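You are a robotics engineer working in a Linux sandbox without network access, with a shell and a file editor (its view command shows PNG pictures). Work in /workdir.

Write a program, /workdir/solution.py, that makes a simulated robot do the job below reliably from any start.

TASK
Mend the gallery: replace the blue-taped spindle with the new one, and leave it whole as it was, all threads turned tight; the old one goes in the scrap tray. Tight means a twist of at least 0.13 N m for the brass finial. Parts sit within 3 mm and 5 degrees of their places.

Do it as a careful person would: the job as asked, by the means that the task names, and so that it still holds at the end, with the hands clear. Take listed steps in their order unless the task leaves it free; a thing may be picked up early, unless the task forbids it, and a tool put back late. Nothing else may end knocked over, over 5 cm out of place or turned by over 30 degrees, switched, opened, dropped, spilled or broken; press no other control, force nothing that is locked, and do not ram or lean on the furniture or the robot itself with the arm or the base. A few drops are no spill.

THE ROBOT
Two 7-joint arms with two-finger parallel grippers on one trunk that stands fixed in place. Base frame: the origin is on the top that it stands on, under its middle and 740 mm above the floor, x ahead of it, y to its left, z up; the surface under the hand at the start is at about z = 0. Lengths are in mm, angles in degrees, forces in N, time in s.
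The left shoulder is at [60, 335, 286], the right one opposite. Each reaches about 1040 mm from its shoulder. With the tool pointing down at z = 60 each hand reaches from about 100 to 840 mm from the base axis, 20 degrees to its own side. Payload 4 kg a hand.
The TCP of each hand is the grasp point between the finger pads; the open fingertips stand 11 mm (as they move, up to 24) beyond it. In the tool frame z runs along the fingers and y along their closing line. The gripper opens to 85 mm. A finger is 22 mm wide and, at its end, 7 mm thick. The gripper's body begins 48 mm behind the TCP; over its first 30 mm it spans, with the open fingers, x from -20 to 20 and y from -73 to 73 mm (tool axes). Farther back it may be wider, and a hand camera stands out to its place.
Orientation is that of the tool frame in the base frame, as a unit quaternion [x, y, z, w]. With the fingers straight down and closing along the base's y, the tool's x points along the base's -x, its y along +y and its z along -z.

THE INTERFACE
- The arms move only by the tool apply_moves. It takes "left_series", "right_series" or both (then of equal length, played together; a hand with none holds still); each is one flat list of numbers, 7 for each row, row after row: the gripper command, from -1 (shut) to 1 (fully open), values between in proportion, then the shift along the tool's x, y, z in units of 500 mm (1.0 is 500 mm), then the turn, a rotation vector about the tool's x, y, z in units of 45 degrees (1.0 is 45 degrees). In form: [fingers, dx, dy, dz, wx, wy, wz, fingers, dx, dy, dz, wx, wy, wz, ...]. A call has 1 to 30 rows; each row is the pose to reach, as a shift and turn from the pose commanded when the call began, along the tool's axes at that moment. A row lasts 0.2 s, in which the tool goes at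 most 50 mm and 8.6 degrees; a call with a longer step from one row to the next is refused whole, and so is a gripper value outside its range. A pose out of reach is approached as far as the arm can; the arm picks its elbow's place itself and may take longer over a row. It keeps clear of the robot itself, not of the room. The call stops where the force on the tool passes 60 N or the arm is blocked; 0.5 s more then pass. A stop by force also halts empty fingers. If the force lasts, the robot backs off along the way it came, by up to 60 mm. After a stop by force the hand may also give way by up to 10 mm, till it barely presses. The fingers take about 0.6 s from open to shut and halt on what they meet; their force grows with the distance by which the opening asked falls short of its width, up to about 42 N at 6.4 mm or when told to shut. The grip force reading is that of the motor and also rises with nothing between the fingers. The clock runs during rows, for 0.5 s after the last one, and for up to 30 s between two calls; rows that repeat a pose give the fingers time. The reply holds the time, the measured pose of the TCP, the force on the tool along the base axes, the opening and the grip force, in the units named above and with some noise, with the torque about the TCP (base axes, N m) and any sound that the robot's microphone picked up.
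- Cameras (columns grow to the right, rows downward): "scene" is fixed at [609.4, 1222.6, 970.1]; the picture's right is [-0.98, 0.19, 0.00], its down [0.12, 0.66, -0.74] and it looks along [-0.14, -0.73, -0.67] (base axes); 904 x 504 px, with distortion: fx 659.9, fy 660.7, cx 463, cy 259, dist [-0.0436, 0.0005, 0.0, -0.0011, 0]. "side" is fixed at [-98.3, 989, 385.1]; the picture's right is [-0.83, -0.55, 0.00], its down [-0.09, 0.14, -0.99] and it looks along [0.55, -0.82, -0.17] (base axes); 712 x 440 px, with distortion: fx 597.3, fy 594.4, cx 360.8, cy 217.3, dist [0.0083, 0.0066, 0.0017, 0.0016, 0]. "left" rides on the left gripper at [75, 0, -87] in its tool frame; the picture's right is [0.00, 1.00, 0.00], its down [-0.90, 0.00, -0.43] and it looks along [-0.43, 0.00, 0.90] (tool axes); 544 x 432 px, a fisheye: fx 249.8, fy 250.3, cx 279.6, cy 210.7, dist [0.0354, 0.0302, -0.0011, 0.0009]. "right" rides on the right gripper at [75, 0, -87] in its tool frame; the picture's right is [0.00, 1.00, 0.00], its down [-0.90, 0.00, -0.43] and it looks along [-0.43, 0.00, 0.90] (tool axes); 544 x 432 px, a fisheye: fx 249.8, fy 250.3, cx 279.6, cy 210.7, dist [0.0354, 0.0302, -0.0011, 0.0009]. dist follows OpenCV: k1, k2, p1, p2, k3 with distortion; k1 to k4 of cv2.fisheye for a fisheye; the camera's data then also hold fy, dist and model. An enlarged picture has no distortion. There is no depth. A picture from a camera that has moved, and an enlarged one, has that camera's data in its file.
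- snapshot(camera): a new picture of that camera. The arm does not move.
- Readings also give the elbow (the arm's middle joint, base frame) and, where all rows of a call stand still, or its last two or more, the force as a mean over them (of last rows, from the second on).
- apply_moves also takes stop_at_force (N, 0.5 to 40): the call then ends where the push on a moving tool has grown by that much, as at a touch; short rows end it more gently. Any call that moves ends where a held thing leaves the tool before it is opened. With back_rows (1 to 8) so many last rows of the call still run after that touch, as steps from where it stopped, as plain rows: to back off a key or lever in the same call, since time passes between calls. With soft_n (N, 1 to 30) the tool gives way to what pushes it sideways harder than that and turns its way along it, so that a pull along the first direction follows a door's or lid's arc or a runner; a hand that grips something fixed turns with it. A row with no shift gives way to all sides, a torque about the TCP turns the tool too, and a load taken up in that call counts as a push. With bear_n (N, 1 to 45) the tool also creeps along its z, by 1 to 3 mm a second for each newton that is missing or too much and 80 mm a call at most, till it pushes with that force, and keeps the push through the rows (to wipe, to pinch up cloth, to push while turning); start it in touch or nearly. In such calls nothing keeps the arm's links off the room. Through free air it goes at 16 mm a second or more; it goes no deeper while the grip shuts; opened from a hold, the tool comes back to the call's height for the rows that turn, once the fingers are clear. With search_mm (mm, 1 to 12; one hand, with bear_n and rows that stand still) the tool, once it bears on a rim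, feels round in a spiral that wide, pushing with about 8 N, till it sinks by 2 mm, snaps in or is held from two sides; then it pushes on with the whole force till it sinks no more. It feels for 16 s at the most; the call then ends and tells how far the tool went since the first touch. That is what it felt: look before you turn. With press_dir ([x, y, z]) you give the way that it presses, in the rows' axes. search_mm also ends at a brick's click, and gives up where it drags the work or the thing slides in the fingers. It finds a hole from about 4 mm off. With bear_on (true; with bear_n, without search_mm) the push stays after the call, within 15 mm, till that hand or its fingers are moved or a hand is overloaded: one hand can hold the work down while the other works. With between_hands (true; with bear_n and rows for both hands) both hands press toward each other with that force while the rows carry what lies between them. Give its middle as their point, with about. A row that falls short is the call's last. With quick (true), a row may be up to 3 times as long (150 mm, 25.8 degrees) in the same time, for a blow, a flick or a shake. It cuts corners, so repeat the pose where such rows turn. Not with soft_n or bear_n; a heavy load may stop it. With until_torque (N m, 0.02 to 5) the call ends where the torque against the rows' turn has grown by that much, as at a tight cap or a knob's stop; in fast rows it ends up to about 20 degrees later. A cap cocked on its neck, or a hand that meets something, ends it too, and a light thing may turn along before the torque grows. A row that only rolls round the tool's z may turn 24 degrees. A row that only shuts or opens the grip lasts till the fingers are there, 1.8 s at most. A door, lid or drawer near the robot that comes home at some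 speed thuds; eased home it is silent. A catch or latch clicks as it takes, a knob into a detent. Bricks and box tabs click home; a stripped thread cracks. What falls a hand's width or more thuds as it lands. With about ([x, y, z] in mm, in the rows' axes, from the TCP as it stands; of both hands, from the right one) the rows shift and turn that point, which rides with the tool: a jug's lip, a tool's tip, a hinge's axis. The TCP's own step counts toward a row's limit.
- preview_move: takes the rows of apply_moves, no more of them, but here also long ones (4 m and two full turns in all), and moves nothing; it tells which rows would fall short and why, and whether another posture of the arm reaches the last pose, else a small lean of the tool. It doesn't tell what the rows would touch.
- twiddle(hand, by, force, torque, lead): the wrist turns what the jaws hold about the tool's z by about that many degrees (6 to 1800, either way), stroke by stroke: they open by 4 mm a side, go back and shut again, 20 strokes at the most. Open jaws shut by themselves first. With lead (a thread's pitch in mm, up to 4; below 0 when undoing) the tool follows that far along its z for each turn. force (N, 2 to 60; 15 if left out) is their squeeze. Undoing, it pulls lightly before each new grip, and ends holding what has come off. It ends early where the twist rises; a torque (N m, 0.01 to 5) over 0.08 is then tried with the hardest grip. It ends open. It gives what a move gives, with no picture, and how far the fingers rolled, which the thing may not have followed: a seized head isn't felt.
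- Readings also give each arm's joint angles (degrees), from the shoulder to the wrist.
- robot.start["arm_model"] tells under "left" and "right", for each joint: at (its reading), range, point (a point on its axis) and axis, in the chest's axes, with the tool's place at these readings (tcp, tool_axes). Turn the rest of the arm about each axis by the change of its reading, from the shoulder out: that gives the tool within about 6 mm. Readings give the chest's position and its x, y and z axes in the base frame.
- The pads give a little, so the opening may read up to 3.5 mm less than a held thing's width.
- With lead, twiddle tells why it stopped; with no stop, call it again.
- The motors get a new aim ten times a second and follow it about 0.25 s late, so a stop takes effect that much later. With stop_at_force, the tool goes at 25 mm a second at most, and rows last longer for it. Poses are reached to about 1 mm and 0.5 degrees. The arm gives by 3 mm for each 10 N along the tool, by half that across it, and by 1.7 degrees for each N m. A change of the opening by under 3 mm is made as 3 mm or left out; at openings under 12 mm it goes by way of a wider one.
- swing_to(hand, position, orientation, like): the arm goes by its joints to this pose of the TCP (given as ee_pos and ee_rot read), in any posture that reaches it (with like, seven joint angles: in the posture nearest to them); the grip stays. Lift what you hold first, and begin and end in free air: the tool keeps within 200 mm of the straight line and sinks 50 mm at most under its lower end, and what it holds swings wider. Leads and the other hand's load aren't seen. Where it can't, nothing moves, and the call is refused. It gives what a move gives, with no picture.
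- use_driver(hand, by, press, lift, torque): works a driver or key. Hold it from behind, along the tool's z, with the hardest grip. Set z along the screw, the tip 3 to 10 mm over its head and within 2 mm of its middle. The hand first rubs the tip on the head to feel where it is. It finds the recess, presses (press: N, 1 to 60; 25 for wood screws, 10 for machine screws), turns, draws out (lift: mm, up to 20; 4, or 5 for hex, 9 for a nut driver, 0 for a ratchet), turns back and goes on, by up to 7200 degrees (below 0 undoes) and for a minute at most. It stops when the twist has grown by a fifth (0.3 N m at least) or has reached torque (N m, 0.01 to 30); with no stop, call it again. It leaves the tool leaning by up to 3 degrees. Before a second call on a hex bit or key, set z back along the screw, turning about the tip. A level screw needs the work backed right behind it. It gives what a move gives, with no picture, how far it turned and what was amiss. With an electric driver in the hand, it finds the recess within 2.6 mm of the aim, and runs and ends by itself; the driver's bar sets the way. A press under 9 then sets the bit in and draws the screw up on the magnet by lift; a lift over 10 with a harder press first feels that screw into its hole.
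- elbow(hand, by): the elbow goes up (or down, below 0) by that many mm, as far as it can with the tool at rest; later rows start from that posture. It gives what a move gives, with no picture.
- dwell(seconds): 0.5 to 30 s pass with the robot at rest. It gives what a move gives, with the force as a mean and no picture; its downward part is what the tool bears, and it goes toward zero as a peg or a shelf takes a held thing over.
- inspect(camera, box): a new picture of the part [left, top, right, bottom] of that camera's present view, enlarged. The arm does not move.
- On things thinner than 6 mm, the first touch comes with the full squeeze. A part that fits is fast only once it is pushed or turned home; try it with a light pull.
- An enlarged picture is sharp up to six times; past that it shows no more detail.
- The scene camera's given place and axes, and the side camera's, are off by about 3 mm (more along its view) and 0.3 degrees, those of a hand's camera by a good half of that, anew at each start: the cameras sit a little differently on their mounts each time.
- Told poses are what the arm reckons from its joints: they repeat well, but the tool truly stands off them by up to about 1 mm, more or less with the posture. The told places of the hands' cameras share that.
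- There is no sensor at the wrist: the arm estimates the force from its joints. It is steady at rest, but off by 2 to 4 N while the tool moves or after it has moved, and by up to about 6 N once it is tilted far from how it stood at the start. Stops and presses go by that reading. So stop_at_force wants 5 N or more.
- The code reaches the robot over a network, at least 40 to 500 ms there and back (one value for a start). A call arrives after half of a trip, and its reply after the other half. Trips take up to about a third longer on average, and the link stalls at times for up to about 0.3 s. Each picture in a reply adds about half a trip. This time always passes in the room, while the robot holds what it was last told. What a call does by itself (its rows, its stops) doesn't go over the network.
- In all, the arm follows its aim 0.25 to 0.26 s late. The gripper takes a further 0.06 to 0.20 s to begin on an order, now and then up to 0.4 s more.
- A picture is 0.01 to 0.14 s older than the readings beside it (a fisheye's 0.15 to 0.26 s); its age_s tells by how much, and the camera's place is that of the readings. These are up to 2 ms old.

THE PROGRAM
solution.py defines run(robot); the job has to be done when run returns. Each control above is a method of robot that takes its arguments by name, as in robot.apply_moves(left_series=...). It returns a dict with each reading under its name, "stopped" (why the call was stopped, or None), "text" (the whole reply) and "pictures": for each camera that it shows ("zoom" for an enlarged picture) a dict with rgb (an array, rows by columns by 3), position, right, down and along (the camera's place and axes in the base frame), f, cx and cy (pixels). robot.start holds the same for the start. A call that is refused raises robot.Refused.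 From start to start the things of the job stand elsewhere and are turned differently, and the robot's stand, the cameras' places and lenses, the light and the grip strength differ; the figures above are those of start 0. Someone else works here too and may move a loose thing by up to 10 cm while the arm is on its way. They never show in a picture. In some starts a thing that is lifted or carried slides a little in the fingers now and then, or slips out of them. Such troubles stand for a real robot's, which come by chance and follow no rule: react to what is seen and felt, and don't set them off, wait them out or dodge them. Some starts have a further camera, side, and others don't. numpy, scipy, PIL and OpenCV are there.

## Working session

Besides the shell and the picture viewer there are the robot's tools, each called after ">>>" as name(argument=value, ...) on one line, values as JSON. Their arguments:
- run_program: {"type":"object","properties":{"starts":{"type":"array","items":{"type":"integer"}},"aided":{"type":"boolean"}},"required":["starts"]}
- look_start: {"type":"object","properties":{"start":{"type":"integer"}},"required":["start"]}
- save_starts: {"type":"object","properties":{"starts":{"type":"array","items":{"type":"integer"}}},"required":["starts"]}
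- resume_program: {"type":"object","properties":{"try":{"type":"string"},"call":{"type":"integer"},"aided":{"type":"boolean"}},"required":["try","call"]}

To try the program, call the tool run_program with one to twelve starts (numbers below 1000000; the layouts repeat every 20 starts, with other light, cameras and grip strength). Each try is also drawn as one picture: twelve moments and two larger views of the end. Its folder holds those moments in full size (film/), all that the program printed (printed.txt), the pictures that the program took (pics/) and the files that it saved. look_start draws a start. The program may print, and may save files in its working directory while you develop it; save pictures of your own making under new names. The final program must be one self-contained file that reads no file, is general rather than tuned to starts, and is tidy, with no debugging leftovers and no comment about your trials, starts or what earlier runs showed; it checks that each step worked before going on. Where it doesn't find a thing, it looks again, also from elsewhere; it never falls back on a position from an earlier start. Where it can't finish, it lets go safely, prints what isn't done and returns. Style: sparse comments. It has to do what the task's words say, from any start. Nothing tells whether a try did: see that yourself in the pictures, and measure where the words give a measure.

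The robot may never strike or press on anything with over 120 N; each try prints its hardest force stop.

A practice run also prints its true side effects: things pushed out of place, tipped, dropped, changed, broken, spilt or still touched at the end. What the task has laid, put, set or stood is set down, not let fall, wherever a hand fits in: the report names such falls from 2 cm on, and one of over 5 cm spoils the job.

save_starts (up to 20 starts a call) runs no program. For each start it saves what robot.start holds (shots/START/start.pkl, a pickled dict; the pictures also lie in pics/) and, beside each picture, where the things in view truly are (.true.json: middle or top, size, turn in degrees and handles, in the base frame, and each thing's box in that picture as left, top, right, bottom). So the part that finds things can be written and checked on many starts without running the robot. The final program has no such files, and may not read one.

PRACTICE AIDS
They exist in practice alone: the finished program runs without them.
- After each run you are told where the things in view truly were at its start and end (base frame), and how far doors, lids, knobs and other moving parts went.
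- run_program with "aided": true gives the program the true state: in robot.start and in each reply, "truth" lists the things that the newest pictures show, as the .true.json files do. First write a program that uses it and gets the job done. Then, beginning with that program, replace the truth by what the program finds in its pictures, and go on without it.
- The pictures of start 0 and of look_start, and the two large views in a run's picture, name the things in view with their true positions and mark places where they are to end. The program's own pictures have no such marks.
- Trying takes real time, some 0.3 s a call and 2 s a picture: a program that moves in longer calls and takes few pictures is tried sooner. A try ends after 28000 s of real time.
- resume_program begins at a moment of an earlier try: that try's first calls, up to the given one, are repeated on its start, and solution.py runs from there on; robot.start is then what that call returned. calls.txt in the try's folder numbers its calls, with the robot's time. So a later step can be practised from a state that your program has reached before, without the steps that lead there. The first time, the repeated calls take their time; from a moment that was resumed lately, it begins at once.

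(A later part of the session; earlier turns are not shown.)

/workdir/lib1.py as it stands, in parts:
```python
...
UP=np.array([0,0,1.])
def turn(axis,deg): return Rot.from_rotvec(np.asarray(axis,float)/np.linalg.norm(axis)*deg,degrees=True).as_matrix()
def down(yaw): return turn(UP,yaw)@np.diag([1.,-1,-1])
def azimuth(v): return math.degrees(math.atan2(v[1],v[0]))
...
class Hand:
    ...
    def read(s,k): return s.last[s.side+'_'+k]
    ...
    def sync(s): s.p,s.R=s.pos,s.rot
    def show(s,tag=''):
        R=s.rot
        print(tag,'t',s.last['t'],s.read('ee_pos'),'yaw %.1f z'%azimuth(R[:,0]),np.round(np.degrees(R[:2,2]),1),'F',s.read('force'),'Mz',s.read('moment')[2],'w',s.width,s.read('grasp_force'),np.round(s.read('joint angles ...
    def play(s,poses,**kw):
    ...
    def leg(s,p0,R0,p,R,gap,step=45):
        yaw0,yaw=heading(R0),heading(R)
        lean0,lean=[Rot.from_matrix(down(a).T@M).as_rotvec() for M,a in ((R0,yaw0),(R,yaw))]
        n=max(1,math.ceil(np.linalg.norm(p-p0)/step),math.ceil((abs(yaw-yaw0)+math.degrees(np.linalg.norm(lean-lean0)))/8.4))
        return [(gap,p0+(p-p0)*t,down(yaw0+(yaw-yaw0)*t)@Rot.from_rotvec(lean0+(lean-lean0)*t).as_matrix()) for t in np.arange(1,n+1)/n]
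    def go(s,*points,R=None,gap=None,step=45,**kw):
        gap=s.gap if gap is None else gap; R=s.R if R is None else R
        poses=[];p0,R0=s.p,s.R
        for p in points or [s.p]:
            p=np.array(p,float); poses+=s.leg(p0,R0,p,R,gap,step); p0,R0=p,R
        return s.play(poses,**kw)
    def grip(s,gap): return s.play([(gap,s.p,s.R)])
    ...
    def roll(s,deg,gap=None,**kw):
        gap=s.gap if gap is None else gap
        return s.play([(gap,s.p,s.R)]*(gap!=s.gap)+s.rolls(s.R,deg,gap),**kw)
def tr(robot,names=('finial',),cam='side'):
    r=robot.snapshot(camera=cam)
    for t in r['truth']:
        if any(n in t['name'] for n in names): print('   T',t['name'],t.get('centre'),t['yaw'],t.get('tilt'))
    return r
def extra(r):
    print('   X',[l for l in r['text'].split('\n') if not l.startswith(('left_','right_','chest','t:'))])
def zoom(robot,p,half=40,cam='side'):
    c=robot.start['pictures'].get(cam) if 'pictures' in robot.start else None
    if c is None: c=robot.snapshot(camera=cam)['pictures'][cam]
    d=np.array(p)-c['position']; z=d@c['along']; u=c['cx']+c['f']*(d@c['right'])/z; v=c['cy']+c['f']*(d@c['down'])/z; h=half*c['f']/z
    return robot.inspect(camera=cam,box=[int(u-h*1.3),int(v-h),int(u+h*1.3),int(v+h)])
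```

>>> resume_program(try="008_start0", call=131, aided=true)

```text
start 0: the program ran to its end; ended at 372 s after 36 calls; force stops 0; side effects: gallery finial is still touched; picture: runs/009_start0/film.png
truly, at the start (base frame, mm): spindle middle [416.0, 390.0, 76.0], turned -180.0 degrees; spindle middle [372.0, 390.0, 76.0], turned -180.0 degrees; spindle middle [522.0, 302.0, 67.0], turned 144.0 degrees; spindle middle [284.0, 390.0, 76.0], turned -180.0 degrees; top rail middle [350.0, 390.0, 128.0], turned 180.0 degrees; brass finial middle [462.0, 390.0, 155.0], turned -180.0 degrees; brass finial middle [238.0, 390.0, 155.0], turned -180.0 degrees; blue-taped spindle middle [328.0, 390.0, 76.0], turned -180.0 degrees; scrap tray top [668.0, 390.0, 4.0], turned -179.0 degrees; broad diamond middle [375.0, 78.0, 10.0], turned -86.0 degrees; broad diamond middle [470.0, 30.0, 10.0], turned -99.0 degrees; broad diamond middle [280.0, 30.0, 10.0], turned -82.0 degrees; broad diamond middle [470.0, 125.0, 10.0], turned -83.0 degrees; parquetry leaflet middle [639.0, 10.0, 133.0], turned -90.0 degrees; broad diamond middle [280.0, 125.0, 10.0], turned -96.0 degrees; ten-sided frame middle [335.0, -150.0, 12.0], turned -90.0 degrees
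truly, at the end (base frame, mm): spindle middle [415.0, 390.0, 76.0], turned 180.0 degrees; spindle middle [371.0, 390.0, 76.0], turned 180.0 degrees; spindle middle [325.0, 457.0, 20.0], turned -43.0 degrees; spindle middle [283.0, 390.0, 76.0], turned -180.0 degrees; top rail middle [350.0, 391.0, 128.0], turned -180.0 degrees; brass finial middle [462.0, 389.0, 169.0], turned 89.0 degrees; brass finial middle [299.0, 290.0, 20.0], turned -120.0 degrees; blue-taped spindle middle [666.0, 375.0, 12.0], turned 0.0 degrees; scrap tray top [668.0, 390.0, 4.0], turned -179.0 degrees; gallery base middle [349.0, 390.0, 77.0], turned -180.0 degrees; spindle block middle [522.0, 302.0, 11.0], turned 144.0 degrees; scrap tray middle [668.0, 390.0, 18.0], turned -179.0 degrees; broad diamond middle [470.0, 125.0, 10.0], turned -83.0 degrees; broad diamond middle [375.0, 78.0, 10.0], turned -86.0 degrees; broad diamond middle [470.0, 30.0, 10.0], turned -99.0 degrees; broad diamond middle [280.0, 30.0, 10.0], turned -82.0 degrees
32   4  35 -81] stopped in row 4 (left hand): the force on the tool changed by as much
ins [0, 0] t 323.8 [327.6, 389.4, 129.3] yaw 89.8 z [ 0.1 -0.1] F [-1.1, -0.2, 1.0] Mz 0.04 w 14.3 42.1 [-21  13 -10 132   4  35 -81] stopped in row 4 (left hand): the force on the tool changed by as much
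   T spindle [415.0, 390.0, 76.0] 180.0 0
   T spindle [371.0, 390.0, 76.0] 180.0 0
   T spindle [327.0, 388.0, 84.0] 144.0 1
   T spindle [284.0, 389.0, 76.0] -180.0 0
   T blue-taped spindle [666.0, 375.0, 12.0] 0.0 90
   T spindle block [522.0, 302.0, 11.0] 144.0 0
   T spindle [415.0, 390.0, 76.0] 180.0 0
   T spindle [371.0, 390.0, 76.0] 180.0 0
   T spindle [325.0, 455.0, 21.0] -46.0 108
   T spindle [284.0, 389.0, 76.0] -180.0 0
   T blue-taped spindle [666.0, 375.0, 12.0] 0.0 90
   T spindle block [522.0, 302.0, 11.0] 144.0 0
rail t 335.0 [349.9, 225.6, 23.9] yaw 0.2 z [0.1 0.3] F [0.3, -0.3, 1.1] Mz -0.17 w 30.0 42.1 [ 10  34 -12 132  27  16 -47] 
   T top rail [349.0, 390.0, 173.0] -180.0 0
rail [3, 0] t 341.1 [353.5, 390.1, 167.7] yaw 0.1 z [0.1 0.3] F [0.1, -0.8, -0.2] Mz -0.15 w 30.0 41.8 [-30  12 -22 124   6  45   4] stopped in row 4 (left hand): the force on the tool changed by as much
rail [0, 2] t 344.0 [350.1, 391.9, 167.9] yaw 0.1 z [0.1 0.3] F [-0.4, -1.9, 0.6] Mz -0.25 w 30.0 41.9 [-30  11 -21 124   6  45   5] stopped in row 4 (left hand): the force on the tool changed by as much
rail [1.2, 0] t 348.5 [350.2, 389.5, 144.9] yaw 0.1 z [0.1 0.3] F [-0.5, -0.8, 0.8] Mz -0.09 w 30.0 41.9 [-29  14 -20 127   8  40   3] stopped in row 12 (left hand): the force on the tool changed by as muc
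rail [0, 0] t 352.9 [350.7, 390.9, 145.1] yaw 0.1 z [0.1 0.3] F [0.6, -1.3, -0.2] Mz 0.07 w 30.0 42.0 [-29  14 -20 127   8  40   3] stopped in row 12 (left hand): the force on the tool changed by as muc
   T spindle [415.0, 390.0, 76.0] 180.0 0
   T spindle [371.0, 390.0, 76.0] 180.0 0
   T spindle [325.0, 457.0, 20.0] -43.0 107
   T spindle [283.0, 390.0, 76.0] -180.0 0
   T top rail [350.0, 391.0, 128.0] -180.0 0
   T blue-taped spindle [666.0, 375.0, 12.0] 0.0 90
   T gallery base [349.0, 390.0, 77.0] -180.0 0
   T spindle block [522.0, 302.0, 11.0] 144.0 0
   T top rail [350.0, 391.0, 128.0] -180.0 0
   T gallery base [349.0, 390.0, 77.0] -180.0 0
fin t 362.7 [369.1, 288.2, 37.8] yaw -90.0 z [-0.1 -0.2] F [-0.9, -0.4, 0.7] Mz -0.17 w 25.7 20.2 [ -8  33 -21 131  32  21  51] 
   T brass finial [462.0, 389.0, 169.0] 89.0 1
   T brass finial [299.0, 290.0, 20.0] -120.0 0
```

```bash
cd /workdir; D=$(ls -d runs/* | tail -1); cat $D/printed.txt | head -22| cut -c1-170; tail -1 $D/calls.txt
```

```text
ins [3, 0] t 314.2 [331.6, 390.3, 129.4] yaw 89.8 z [ 0.1 -0.1] F [0.1, -1.2, 0.9] Mz -0.22 w 14.3 41.7 [-22  14 -10 131   4  35 -82] stopped in row 4 (left hand): the fo
ins [0, 2] t 317.7 [327.6, 392.3, 121.7] yaw 89.8 z [ 0.1 -0.1] F [0.8, -1.6, 0.7] Mz -0.05 w 14.3 42.0 [-22  14 -10 132   4  33 -81] stopped in row 6 (left hand): the fo
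ins [1.2, 0] t 320.8 [329.4, 390.3, 129.4] yaw 89.8 z [ 0.1 -0.1] F [-0.1, -1.5, 1.2] Mz -0.06 w 14.3 42.1 [-22  14 -10 132   4  35 -81] stopped in row 4 (left hand): the
ins [0, 0] t 323.8 [327.6, 389.4, 129.3] yaw 89.8 z [ 0.1 -0.1] F [-1.1, -0.2, 1.0] Mz 0.04 w 14.3 42.1 [-21  13 -10 132   4  35 -81] stopped in row 4 (left hand): the fo
   T spindle [415.0, 390.0, 76.0] 180.0 0
   T spindle [371.0, 390.0, 76.0] 180.0 0
   T spindle [327.0, 388.0, 84.0] 144.0 1
   T spindle [284.0, 389.0, 76.0] -180.0 0
   T blue-taped spindle [666.0, 375.0, 12.0] 0.0 90
   T spindle block [522.0, 302.0, 11.0] 144.0 0
   T spindle [415.0, 390.0, 76.0] 180.0 0
   T spindle [371.0, 390.0, 76.0] 180.0 0
   T spindle [325.0, 455.0, 21.0] -46.0 108
   T spindle [284.0, 389.0, 76.0] -180.0 0
   T blue-taped spindle [666.0, 375.0, 12.0] 0.0 90
   T spindle block [522.0, 302.0, 11.0] 144.0 0
rail t 335.0 [349.9, 225.6, 23.9] yaw 0.2 z [0.1 0.3] F [0.3, -0.3, 1.1] Mz -0.17 w 30.0 42.1 [ 10  34 -12 132  27  16 -47] 
   T top rail [349.0, 390.0, 173.0] -180.0 0
rail [3, 0] t 341.1 [353.5, 390.1, 167.7] yaw 0.1 z [0.1 0.3] F [0.1, -0.8, -0.2] Mz -0.15 w 30.0 41.8 [-30  12 -22 124   6  45   4] stopped in row 4 (left hand): the for
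rail [0, 2] t 344.0 [350.1, 391.9, 167.9] yaw 0.1 z [0.1 0.3] F [-0.4, -1.9, 0.6] Mz -0.25 w 30.0 41.9 [-30  11 -21 124   6  45   5] stopped in row 4 (left hand): the for
rail [1.2, 0] t 348.5 [350.2, 389.5, 144.9] yaw 0.1 z [0.1 0.3] F [-0.5, -0.8, 0.8] Mz -0.09 w 30.0 41.9 [-29  14 -20 127   8  40   3] stopped in row 12 (left hand): the 
rail [0, 0] t 352.9 [350.7, 390.9, 145.1] yaw 0.1 z [0.1 0.3] F [0.6, -1.3, -0.2] Mz 0.07 w 30.0 42.0 [-29  14 -20 127   8  40   3] stopped in row 12 (left hand): the for
167 371.2 s snapshot
```

```bash
cd /workdir; cat > body.py <<'E'
def run(robot):
    H=Hand(robot,'left'); H.gap=21; H.R=down(135)
    for off in ([3,0],[0,2],[-1.5,0],[0,0]):
        q=np.array([461.5,391.])+off
        H.go([*H.p[:2],186],[*q,186]); H.go([*q,172],step=2,stop_at_force=6); H.show('ins %s'%off); tr(robot,('finial',))
    z=H.p[2]
    zoom(robot,[462,390,150],30)
    H.go([*q,z-1]); H.show('push')
    H.roll(90); H.show('90'); tr(robot,('finial',))
    H.roll(180); H.show('270'); tr(robot,('finial',))
    H.roll(-270,35); H.go([*q,z-1.5]); H.roll(270,21); H.show('540'); tr(robot,('finial',))
    H.roll(-270,35); H.go([*q,z-2.2]); H.roll(270,21); H.show('810'); tr(robot,('finial',))
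    H.go(H.p+[0,0,4],step=2); H.show('pull'); tr(robot,('finial','base'))
E
cat lib1.py body.py > solution.py
```

```text
(no output)
```

>>> resume_program(try="009_start0", call=167, aided=true)

```text
start 0: the program ran to its end; ended at 420 s after 28 calls; force stops 0; side effects: gallery finial is still touched; picture: runs/010_start0/film.png
truly, at the start (base frame, mm): spindle middle [416.0, 390.0, 76.0], turned -180.0 degrees; spindle middle [372.0, 390.0, 76.0], turned -180.0 degrees; spindle middle [522.0, 302.0, 67.0], turned 144.0 degrees; spindle middle [284.0, 390.0, 76.0], turned -180.0 degrees; top rail middle [350.0, 390.0, 128.0], turned 180.0 degrees; brass finial middle [462.0, 390.0, 155.0], turned -180.0 degrees; brass finial middle [238.0, 390.0, 155.0], turned -180.0 degrees; blue-taped spindle middle [328.0, 390.0, 76.0], turned -180.0 degrees; scrap tray top [668.0, 390.0, 4.0], turned -179.0 degrees; broad diamond middle [375.0, 78.0, 10.0], turned -86.0 degrees; broad diamond middle [470.0, 30.0, 10.0], turned -99.0 degrees; broad diamond middle [280.0, 30.0, 10.0], turned -82.0 degrees; broad diamond middle [470.0, 125.0, 10.0], turned -83.0 degrees; parquetry leaflet middle [639.0, 10.0, 133.0], turned -90.0 degrees; broad diamond middle [280.0, 125.0, 10.0], turned -96.0 degrees; ten-sided frame middle [335.0, -150.0, 12.0], turned -90.0 degrees
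truly, at the end (base frame, mm): spindle middle [416.0, 391.0, 79.0], turned -180.0 degrees; spindle middle [372.0, 391.0, 78.0], turned -180.0 degrees; spindle middle [327.0, 470.0, 14.0], turned -167.0 degrees; spindle middle [284.0, 391.0, 77.0], turned -179.0 degrees; top rail middle [349.0, 391.0, 130.0], turned -180.0 degrees; brass finial middle [461.0, 391.0, 162.0], turned 0.0 degrees; brass finial middle [299.0, 290.0, 20.0], turned -120.0 degrees; blue-taped spindle middle [666.0, 375.0, 12.0], turned 0.0 degrees; scrap tray top [668.0, 390.0, 4.0], turned -179.0 degrees; gallery base middle [350.0, 391.0, 78.0], turned -180.0 degrees; spindle block middle [522.0, 302.0, 11.0], turned 144.0 degrees; scrap tray middle [668.0, 390.0, 18.0], turned -179.0 degrees; broad diamond middle [470.0, 125.0, 10.0], turned -83.0 degrees; broad diamond middle [375.0, 78.0, 10.0], turned -86.0 degrees; broad diamond middle [470.0, 30.0, 10.0], turned -99.0 degrees; broad diamond middle [280.0, 30.0, 10.0], turned -82.0 degrees
  -0.4] F [-0.8, -0.6, 1.4] Mz -0.08 w 25.7 19.8 [  -4   22    6  104   -3   54 -123] stopped in row 5 (left hand): the force on the tool changed by as much
   T brass finial [465.0, 390.0, 164.0] 88.0 1
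   T brass finial [299.0, 290.0, 20.0] -120.0 0
ins [0, 2] t 379.0 [461.1, 392.6, 179.7] yaw 134.7 z [ 0.  -0.3] F [0.7, -1.5, -0.5] Mz 0.03 w 25.7 20.3 [  -4   22    6  105   -3   53 -122] stopped in row 6 (left hand): the force on the tool changed by as much
   T brass finial [462.0, 391.0, 161.0] 88.0 1
   T brass finial [299.0, 290.0, 20.0] -120.0 0
ins [-1.5, 0] t 382.8 [460.7, 390.7, 179.4] yaw 134.7 z [-0.  -0.4] F [0.7, -0.8, 1.0] Mz -0.09 w 25.7 20.1 [  -4   21    7  106   -3   53 -122] stopped in row 5 (left hand): the force on the tool changed by as much
   T brass finial [461.0, 390.0, 161.0] 88.0 0
   T brass finial [299.0, 290.0, 20.0] -120.0 0
ins [0, 0] t 386.6 [461.4, 391.2, 179.2] yaw 134.7 z [-0.  -0.4] F [0.9, -0.3, 0.9] Mz -0.14 w 25.7 20.6 [  -4   22    7  105   -4   54 -122] stopped in row 6 (left hand): the force on the tool changed by as much
   T brass finial [462.0, 390.0, 161.0] 88.0 0
   T brass finial [299.0, 290.0, 20.0] -120.0 0
push t 388.7 [461.4, 391.2, 179.2] yaw 134.7 z [-0.  -0.4] F [-0.1, -0.5, 3.1] Mz -0.15 w 25.7 20.2 [  -4   22    7  105   -4   54 -122] 
90 t 390.6 [462.1, 390.9, 179.1] yaw 45.0 z [-0.1 -0.4] F [1.6, -1.3, 1.4] Mz 0.08 w 25.7 19.7 [-49  36 -62 104  36  63 -71] 
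   T brass finial [461.0, 390.0, 161.0] -1.0 0
   T brass finial [299.0, 290.0, 20.0] -120.0 0
270 t 394.9 [461.3, 390.3, 178.6] yaw -135.0 z [-0.3 -0.1] F [-0.5, -1.5, -0.3] Mz -0.09 w 25.7 20.3 [ -53   66 -100  104   64   94   82] 
   T brass finial [462.0, 391.0, 160.0] 179.0 0
   T brass finial [299.0, 290.0, 20.0] -120.0 0
540 t 405.9 [460.9, 391.4, 177.5] yaw -135.1 z [ 0.  -0.4] F [-0.5, -0.8, 0.5] Mz -0.31 w 25.7 20.4 [-55  51 -83 104  52  76  94] 
   T brass finial [461.0, 392.0, 160.0] -90.0 1
   T brass finial [299.0, 290.0, 20.0] -120.0 0
810 t 417.0 [461.5, 391.1, 176.8] yaw -135.1 z [-0.2 -0.3] F [-0.5, -0.2, 0.5] Mz -0.04 w 25.7 20.2 [-55  56 -89 104  56  81  90] 
   T brass finial [461.0, 391.0, 159.0] 0.0 0
   T brass finial [299.0, 290.0, 20.0] -120.0 0
pull t 418.9 [460.9, 390.6, 180.1] yaw -135.1 z [ 0.  -0.4] F [-0.8, -1.3, -3.9] Mz -0.03 w 25.7 20.4 [-55  55 -89 104  56  81  90] 
   T brass finial [461.0, 391.0, 162.0] 0.0 1
   T brass finial [299.0, 290.0, 20.0] -120.0 0
   T gallery base [350.0, 391.0, 78.0] -180.0 1
```

```bash
cd /workdir; D=$(ls -d runs/* | tail -1); cat $D/printed.txt | grep -v "finial .299"| head -12| cut -c1-170; tail -1 $D/calls.txt
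```

```text
ins [3, 0] t 375.2 [464.5, 391.3, 182.4] yaw 134.7 z [-0.  -0.4] F [-0.8, -0.6, 1.4] Mz -0.08 w 25.7 19.8 [  -4   22    6  104   -3   54 -123] stopped in row 5 (left hand
   T brass finial [465.0, 390.0, 164.0] 88.0 1
ins [0, 2] t 379.0 [461.1, 392.6, 179.7] yaw 134.7 z [ 0.  -0.3] F [0.7, -1.5, -0.5] Mz 0.03 w 25.7 20.3 [  -4   22    6  105   -3   53 -122] stopped in row 6 (left hand)
   T brass finial [462.0, 391.0, 161.0] 88.0 1
ins [-1.5, 0] t 382.8 [460.7, 390.7, 179.4] yaw 134.7 z [-0.  -0.4] F [0.7, -0.8, 1.0] Mz -0.09 w 25.7 20.1 [  -4   21    7  106   -3   53 -122] stopped in row 5 (left ha
   T brass finial [461.0, 390.0, 161.0] 88.0 0
ins [0, 0] t 386.6 [461.4, 391.2, 179.2] yaw 134.7 z [-0.  -0.4] F [0.9, -0.3, 0.9] Mz -0.14 w 25.7 20.6 [  -4   22    7  105   -4   54 -122] stopped in row 6 (left hand)
   T brass finial [462.0, 390.0, 161.0] 88.0 0
push t 388.7 [461.4, 391.2, 179.2] yaw 134.7 z [-0.  -0.4] F [-0.1, -0.5, 3.1] Mz -0.15 w 25.7 20.2 [  -4   22    7  105   -4   54 -122] 
90 t 390.6 [462.1, 390.9, 179.1] yaw 45.0 z [-0.1 -0.4] F [1.6, -1.3, 1.4] Mz 0.08 w 25.7 19.7 [-49  36 -62 104  36  63 -71] 
   T brass finial [461.0, 390.0, 161.0] -1.0 0
270 t 394.9 [461.3, 390.3, 178.6] yaw -135.0 z [-0.3 -0.1] F [-0.5, -1.5, -0.3] Mz -0.09 w 25.7 20.3 [ -53   66 -100  104   64   94   82] 
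195 419.2 s snapshot
```

```bash
cd /workdir; cat > body.py <<'E'
def fy(H,tag):
    r=H.robot.snapshot(camera='side')
    t=[t for t in r['truth'] if 'finial' in t['name'] and t['centre'][2]>100][0]
    b=[t for t in r['truth'] if 'rail' in t['name']][0]
    print(tag,H.last['t'],H.read('ee_pos'),'yaw %.1f'%azimuth(H.rot[:,0]),'F',H.read('force'),'Mz',H.read('moment')[2],H.read('grasp_force'),'|',t['centre'],t['yaw'],b['yaw'],(H.last['stopped'] or '')[:110],[l for l in H.last['text'].split('\n') if 'sound' in l or 'roll' in l])
def run(robot):
    H=Hand(robot,'left'); H.gap=21; H.R=down(-135)
    q=[461.5,390.5]; z=176.5
    H.go([*q,z])
    for k in range(4):
        H.roll(-270,35); H.go([*q,z-0.75*k-0.4]); H.roll(270,21)
    fy(H,'1890')
    for k in range(2):
        H.roll(-270,35); H.go([*q,173]); H.grip(21)
        for j in range(3):
            st=H.play([(21,H.p,H.R@turn(UP,i*8)) for i in range(1,12)],until_torque=0.2); fy(H,'step')
            if st: break
        if st: break
    for j in range(4):
        H.play([(21,H.p,H.R@turn(UP,3))]*4); fy(H,'fine')
E
cat lib1.py body.py > solution.py
```

```text
(no output)
```

>>> resume_program(try="010_start0", call=195, aided=true)

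```text
start 0: the program ran to its end; ended at 484 s after 27 calls; force stops 0; side effects: gallery finial is still touched; picture: runs/011_start0/film.png
truly, at the start (base frame, mm): spindle middle [416.0, 390.0, 76.0], turned -180.0 degrees; spindle middle [372.0, 390.0, 76.0], turned -180.0 degrees; spindle middle [522.0, 302.0, 67.0], turned 144.0 degrees; spindle middle [284.0, 390.0, 76.0], turned -180.0 degrees; top rail middle [350.0, 390.0, 128.0], turned 180.0 degrees; brass finial middle [462.0, 390.0, 155.0], turned -180.0 degrees; brass finial middle [238.0, 390.0, 155.0], turned -180.0 degrees; blue-taped spindle middle [328.0, 390.0, 76.0], turned -180.0 degrees; scrap tray top [668.0, 390.0, 4.0], turned -179.0 degrees; broad diamond middle [375.0, 78.0, 10.0], turned -86.0 degrees; broad diamond middle [470.0, 30.0, 10.0], turned -99.0 degrees; broad diamond middle [280.0, 30.0, 10.0], turned -82.0 degrees; broad diamond middle [470.0, 125.0, 10.0], turned -83.0 degrees; parquetry leaflet middle [639.0, 10.0, 133.0], turned -90.0 degrees; broad diamond middle [280.0, 125.0, 10.0], turned -96.0 degrees; ten-sided frame middle [335.0, -150.0, 12.0], turned -90.0 degrees
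truly, at the end (base frame, mm): spindle middle [415.0, 390.0, 76.0], turned -180.0 degrees; spindle middle [371.0, 391.0, 76.0], turned 180.0 degrees; spindle middle [327.0, 470.0, 14.0], turned -167.0 degrees; spindle middle [283.0, 391.0, 76.0], turned -179.0 degrees; top rail middle [350.0, 391.0, 128.0], turned 180.0 degrees; brass finial middle [461.0, 390.0, 156.0], turned -38.0 degrees; brass finial middle [299.0, 290.0, 20.0], turned -120.0 degrees; blue-taped spindle middle [666.0, 375.0, 12.0], turned 0.0 degrees; scrap tray top [668.0, 390.0, 4.0], turned -179.0 degrees; gallery base middle [349.0, 391.0, 77.0], turned 180.0 degrees; spindle block middle [522.0, 302.0, 11.0], turned 144.0 degrees; scrap tray middle [668.0, 390.0, 18.0], turned -179.0 degrees; broad diamond middle [470.0, 125.0, 10.0], turned -83.0 degrees; broad diamond middle [375.0, 78.0, 10.0], turned -86.0 degrees; broad diamond middle [470.0, 30.0, 10.0], turned -99.0 degrees; broad diamond middle [280.0, 30.0, 10.0], turned -82.0 degrees
1890 464.5 [461.8, 390.4, 173.9] yaw -135.2 F [0.4, -0.7, 0.3] Mz -0.18 19.9 | [461.0, 390.0, 156.0] 1.0 180.0  []
step 474.4 [461.3, 389.7, 173.9] yaw 107.4 F [0.5, -1.5, -1.2] Mz -0.19 20.2 | [461.0, 390.0, 156.0] -26.0 180.0 stopped in row 4 (left hand): the torque grew by the amount asked; the commanded pose is now the measured one []
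fine 476.5 [461.3, 389.7, 173.9] yaw 104.4 F [0.0, -1.2, 0.9] Mz -0.2 20.2 | [461.0, 390.0, 156.0] -29.0 180.0  []
fine 478.7 [461.2, 389.7, 173.9] yaw 101.7 F [0.2, -0.5, 1.0] Mz -0.01 20.0 | [461.0, 390.0, 156.0] -32.0 180.0  []
fine 480.8 [461.2, 389.6, 173.9] yaw 98.5 F [-0.5, -1.3, 0.2] Mz 0.0 20.7 | [461.0, 390.0, 156.0] -35.0 180.0  []
fine 483.0 [461.2, 389.6, 173.9] yaw 95.3 F [-0.3, -0.7, -0.2] Mz -0.21 19.8 | [461.0, 390.0, 156.0] -38.0 180.0  []
```

```bash
cd /workdir; tail -1 runs/011_start0/calls.txt; python3 - <<'E'
s=open('body.py').read()
s=s[:s.index('def run')]+'''def run(robot):
    H=Hand(robot,'left'); H.gap=21; H.R=down(95)
    q=[461.3,390.]
    H.go([*q,173.3]); H.roll(150); fy(H,'2079')
    H.roll(-190,35); H.go([*q,173]); H.grip(21)
    for j in range(12):
        H.roll(20); fy(H,'step')
    H.grip(35); fy(H,'open')
'''
open('body.py','w').write(s)
E
cat lib1.py body.py > solution.py
```

```text
222 483.4 s snapshot
```

>>> resume_program(try="011_start0", call=222, aided=true)

```text
start 0: the program ran to its end; ended at 516 s after 32 calls; force stops 0; side effects: none; picture: runs/012_start0/film.png
truly, at the start (base frame, mm): spindle middle [416.0, 390.0, 76.0], turned -180.0 degrees; spindle middle [372.0, 390.0, 76.0], turned -180.0 degrees; spindle middle [522.0, 302.0, 67.0], turned 144.0 degrees; spindle middle [284.0, 390.0, 76.0], turned -180.0 degrees; top rail middle [350.0, 390.0, 128.0], turned 180.0 degrees; brass finial middle [462.0, 390.0, 155.0], turned -180.0 degrees; brass finial middle [238.0, 390.0, 155.0], turned -180.0 degrees; blue-taped spindle middle [328.0, 390.0, 76.0], turned -180.0 degrees; scrap tray top [668.0, 390.0, 4.0], turned -179.0 degrees; broad diamond middle [375.0, 78.0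, 10.0], turned -86.0 degrees; broad diamond middle [470.0, 30.0, 10.0], turned -99.0 degrees; broad diamond middle [280.0, 30.0, 10.0], turned -82.0 degrees; broad diamond middle [470.0, 125.0, 10.0], turned -83.0 degrees; parquetry leaflet middle [639.0, 10.0, 133.0], turned -90.0 degrees; broad diamond middle [280.0, 125.0, 10.0], turned -96.0 degrees; ten-sided frame middle [335.0, -150.0, 12.0], turned -90.0 degrees
truly, at the end (base frame, mm): spindle middle [415.0, 390.0, 76.0], turned -180.0 degrees; spindle middle [371.0, 390.0, 76.0], turned 180.0 degrees; spindle middle [327.0, 470.0, 14.0], turned -167.0 degrees; spindle middle [283.0, 391.0, 76.0], turned -179.0 degrees; top rail middle [350.0, 391.0, 128.0], turned 180.0 degrees; brass finial middle [461.0, 389.0, 155.0], turned 67.0 degrees; brass finial middle [299.0, 290.0, 20.0], turned -120.0 degrees; blue-taped spindle middle [666.0, 375.0, 12.0], turned 0.0 degrees; scrap tray top [668.0, 390.0, 4.0], turned -179.0 degrees; gallery base middle [349.0, 390.0, 77.0], turned 180.0 degrees; spindle block middle [522.0, 302.0, 11.0], turned 144.0 degrees; scrap tray middle [668.0, 390.0, 18.0], turned -179.0 degrees; broad diamond middle [470.0, 125.0, 10.0], turned -83.0 degrees; broad diamond middle [375.0, 78.0, 10.0], turned -86.0 degrees; broad diamond middle [470.0, 30.0, 10.0], turned -99.0 degrees; broad diamond middle [280.0, 30.0, 10.0], turned -82.0 degrees
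2079 487.3 [461.1, 390.7, 173.2] yaw -54.6 F [0.3, -0.9, 0.2] Mz -0.16 19.9 | [461.0, 390.0, 155.0] 172.0 180.0  []
step 494.9 [461.3, 389.8, 172.9] yaw 115.3 F [1.4, -1.3, 0.5] Mz 0.03 20.6 | [461.0, 389.0, 155.0] 152.0 180.0  []
step 496.5 [461.3, 390.8, 172.8] yaw 95.3 F [0.3, -1.2, 1.2] Mz -0.24 20.1 | [461.0, 390.0, 155.0] 133.0 180.0  []
step 498.3 [461.4, 390.4, 172.6] yaw 75.6 F [0.8, -1.1, 0.5] Mz -0.17 20.9 | [461.0, 390.0, 155.0] 113.0 180.0  []
step 500.1 [461.5, 390.8, 172.5] yaw 55.4 F [1.5, -0.1, 0.4] Mz 0.05 20.3 | [461.0, 390.0, 155.0] 93.0 180.0  []
step 501.8 [461.6, 390.6, 172.4] yaw 35.7 F [0.9, -1.1, -0.4] Mz 0.09 20.0 | [461.0, 390.0, 155.0] 76.0 180.0  []
step 503.5 [461.2, 390.0, 172.6] yaw 15.7 F [2.2, -2.6, -0.6] Mz 0.06 20.6 | [461.0, 390.0, 155.0] 69.0 180.0  []
step 505.1 [461.3, 390.5, 172.8] yaw -4.2 F [0.4, -1.1, -0.6] Mz -0.01 20.1 | [461.0, 390.0, 155.0] 68.0 180.0  []
step 506.7 [461.1, 390.5, 172.7] yaw -24.4 F [0.8, -0.8, 0.6] Mz 0.13 20.8 | [461.0, 390.0, 155.0] 67.0 180.0  []
step 508.3 [460.9, 390.1, 172.8] yaw -44.3 F [-0.1, -1.7, 0.7] Mz 0.03 20.0 | [461.0, 389.0, 155.0] 67.0 180.0  []
step 509.9 [460.8, 390.1, 173.0] yaw -64.3 F [1.8, -1.5, 0.1] Mz 0.05 21.2 | [461.0, 389.0, 155.0] 67.0 180.0  []
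step 511.6 [461.0, 390.7, 173.3] yaw -84.3 F [0.0, -0.6, -0.2] Mz 0.24 21.4 | [461.0, 388.0, 155.0] 67.0 180.0  []
step 513.2 [462.2, 390.7, 173.6] yaw -104.1 F [4.1, -0.7, 2.0] Mz -0.11 21.1 | [461.0, 387.0, 155.0] 67.0 180.0  []
open 515.1 [461.0, 390.7, 172.7] yaw -104.8 F [0.7, -0.7, 0.4] Mz -0.08 0.0 | [461.0, 389.0, 155.0] 67.0 180.0  []
```

```bash
cd /workdir; tail -1 runs/012_start0/calls.txt; python3 - <<'E'
s=open('body.py').read()
s=s[:s.index('def run')]+'''def run(robot):
    H=Hand(robot,'left'); H.gap=35; H.R=down(-105)
    q=[461.3,390.]
    H.roll(-150); H.go([*q,173])
    for tq in (0.13,0.2,0.3):
        H.last=robot.twiddle(hand='left',by=60,force=20,torque=tq,lead=1); H.sync(); fy(H,'tw %s'%tq); extra(H.last)
    H.go([*q,173],R=down(60),gap=35); H.grip(0)
    for j in range(4):
        H.roll(15); fy(H,'hard')
    H.grip(35); fy(H,'open')
'''
open('body.py','w').write(s)
E
cat lib1.py body.py > solution.py
```

```text
254 515.5 s snapshot
```

>>> resume_program(try="012_start0", call=254, aided=true)

```text
start 0: the program ran to its end; ended at 567 s after 20 calls; force stops 0; side effects: none; picture: runs/013_start0/film.png
truly, at the start (base frame, mm): spindle middle [416.0, 390.0, 76.0], turned -180.0 degrees; spindle middle [372.0, 390.0, 76.0], turned -180.0 degrees; spindle middle [522.0, 302.0, 67.0], turned 144.0 degrees; spindle middle [284.0, 390.0, 76.0], turned -180.0 degrees; top rail middle [350.0, 390.0, 128.0], turned 180.0 degrees; brass finial middle [462.0, 390.0, 155.0], turned -180.0 degrees; brass finial middle [238.0, 390.0, 155.0], turned -180.0 degrees; blue-taped spindle middle [328.0, 390.0, 76.0], turned -180.0 degrees; scrap tray top [668.0, 390.0, 4.0], turned -179.0 degrees; broad diamond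 middle [375.0, 78.0, 10.0], turned -86.0 degrees; broad diamond middle [470.0, 30.0, 10.0], turned -99.0 degrees; broad diamond middle [280.0, 30.0, 10.0], turned -82.0 degrees; broad diamond middle [470.0, 125.0, 10.0], turned -83.0 degrees; parquetry leaflet middle [639.0, 10.0, 133.0], turned -90.0 degrees; broad diamond middle [280.0, 125.0, 10.0], turned -96.0 degrees; ten-sided frame middle [335.0, -150.0, 12.0], turned -90.0 degrees
truly, at the end (base frame, mm): spindle middle [416.0, 390.0, 76.0], turned 180.0 degrees; spindle middle [372.0, 390.0, 76.0], turned 178.0 degrees; spindle middle [327.0, 470.0, 14.0], turned -167.0 degrees; spindle middle [284.0, 391.0, 76.0], turned 179.0 degrees; top rail middle [350.0, 391.0, 128.0], turned 180.0 degrees; brass finial middle [461.0, 389.0, 155.0], turned 58.0 degrees; brass finial middle [299.0, 290.0, 20.0], turned -120.0 degrees; blue-taped spindle middle [666.0, 375.0, 12.0], turned 0.0 degrees; scrap tray top [668.0, 390.0, 4.0], turned -179.0 degrees; gallery base middle [349.0, 390.0, 77.0], turned 180.0 degrees; spindle block middle [522.0, 302.0, 11.0], turned 144.0 degrees; scrap tray middle [668.0, 390.0, 18.0], turned -179.0 degrees; broad diamond middle [470.0, 125.0, 10.0], turned -83.0 degrees; broad diamond middle [375.0, 78.0, 10.0], turned -86.0 degrees; broad diamond middle [470.0, 30.0, 10.0], turned -99.0 degrees; broad diamond middle [280.0, 30.0, 10.0], turned -82.0 degrees
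tw 0.13 531.0 [461.2, 389.2, 173.5] yaw 44.9 F [0.4, -0.7, -0.1] Mz -0.06 0.1 | [461.0, 390.0, 155.0] 70.0 -180.0 the twist at the wrist rose to the torque asked for ['fingers rolled: 1.0']
   X ['fingers rolled: 1.0', 'strokes: 2', 'stopped: the twist at the wrist rose to the torque asked for']
tw 0.2 543.0 [461.5, 389.6, 173.6] yaw 42.7 F [0.5, -1.8, 0.7] Mz 0.06 0.0 | [462.0, 390.0, 155.0] 68.0 -180.0 the twist at the wrist rose to the torque asked for ['fingers rolled: 2.0']
   X ['fingers rolled: 2.0', 'strokes: 2', 'stopped: the twist at the wrist rose to the torque asked for']
tw 0.3 555.1 [461.7, 389.7, 173.6] yaw 38.5 F [0.3, -1.4, 1.0] Mz -0.15 0.0 | [462.0, 390.0, 155.0] 65.0 -180.0 the twist at the wrist rose to the torque asked for ['fingers rolled: 2.0']
   X ['fingers rolled: 2.0', 'strokes: 2', 'stopped: the twist at the wrist rose to the torque asked for']
hard 559.6 [461.8, 389.7, 173.3] yaw 45.7 F [1.2, -2.3, 0.5] Mz 0.46 41.4 | [461.0, 390.0, 155.0] 60.0 180.0  []
hard 561.2 [461.9, 389.6, 173.2] yaw 30.6 F [1.8, -1.9, 0.4] Mz 0.21 41.7 | [461.0, 389.0, 155.0] 59.0 180.0  []
hard 562.8 [461.4, 389.6, 173.1] yaw 15.4 F [0.4, -1.6, 2.0] Mz 0.09 41.8 | [461.0, 390.0, 155.0] 58.0 180.0  []
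hard 564.4 [461.4, 389.3, 173.0] yaw 0.6 F [-0.2, -1.8, 0.1] Mz 0.05 41.5 | [461.0, 389.0, 155.0] 58.0 180.0  []
open 566.4 [461.4, 389.3, 173.0] yaw -0.1 F [-0.4, -1.0, -0.1] Mz -0.26 0.1 | [461.0, 389.0, 155.0] 58.0 180.0  []
```

```bash
cd /workdir; cat > body.py <<'E'
import pickle
LOG=[]
def shot(H,tag,box=None):
    r=H.robot.snapshot(camera='left') if box is None else H.robot.inspect(camera='left',box=box)
    LOG.append(dict(tag=tag,pic=list(r['pictures'].values())[0],pos=H.pos,rot=H.rot,truth=r.get('truth'),keys=list(r),q=H.read('joint angles'),w=H.width))
    return r
def new(r): return [t for t in r['truth'] if t['name']=='spindle' and not (abs(t['centre'][2]-76)<1 and abs(t['centre'][1]-GG[1])<3)]
def run(robot):
    global GG
    H=Hand(robot,'left'); Rr=Hand(robot,'right')
    G=GG=np.array([t for t in robot.start['truth'] if t['name']=='top rail'][0]['centre'][:2])
    Rr.play(Rr.leg(Rr.p,Rr.R,np.array([340,-300,380.]),down(135),85)); Rr.show('right')
    H.go([400,330,340],R=down(90)); shot(H,'survey')
    for yaw in (90,0,-90):
        H.go([*(G-45*down(yaw)[:2,0]),250],R=down(yaw)); r=shot(H,'cal')
    H.go([*(G+[40,0]),300],R=down(0)); r=shot(H,'mid')
    n=np.array(new(r)[0]['centre'][:2]); print(n)
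    H.go([*n,215],R=down(90),gap=30); r=shot(H,'new')
    n=np.array(new(r)[0]['centre'][:2]); print(n)
    H.go([*n,160]); r=shot(H,'new2')
    n=np.array(new(r)[0]['centre'][:2]); print(n)
    H.go([*n,160],[*n,113],step=25); H.grip(0); H.show('new')
    H.go([*n,127],step=3); H.go([*n,160]); H.show('up'); print(new(shot(H,'held')))
    H.go([*n,300],[*(G+[0,-110]),300],[*(G+[0,-110]),150]); H.show('carried'); print(new(shot(H,'held')))
    shot(H,'heldzoom',[230,140,330,290])
    H.go([*(G+[0,-110]),300],[*n,300],[*n,140]); H.show('back'); print(new(shot(H,'held')))
    pickle.dump(LOG,open('log.pkl','wb'))
E
cat lib1.py body.py > solution.py
```

```text
(no output)
```

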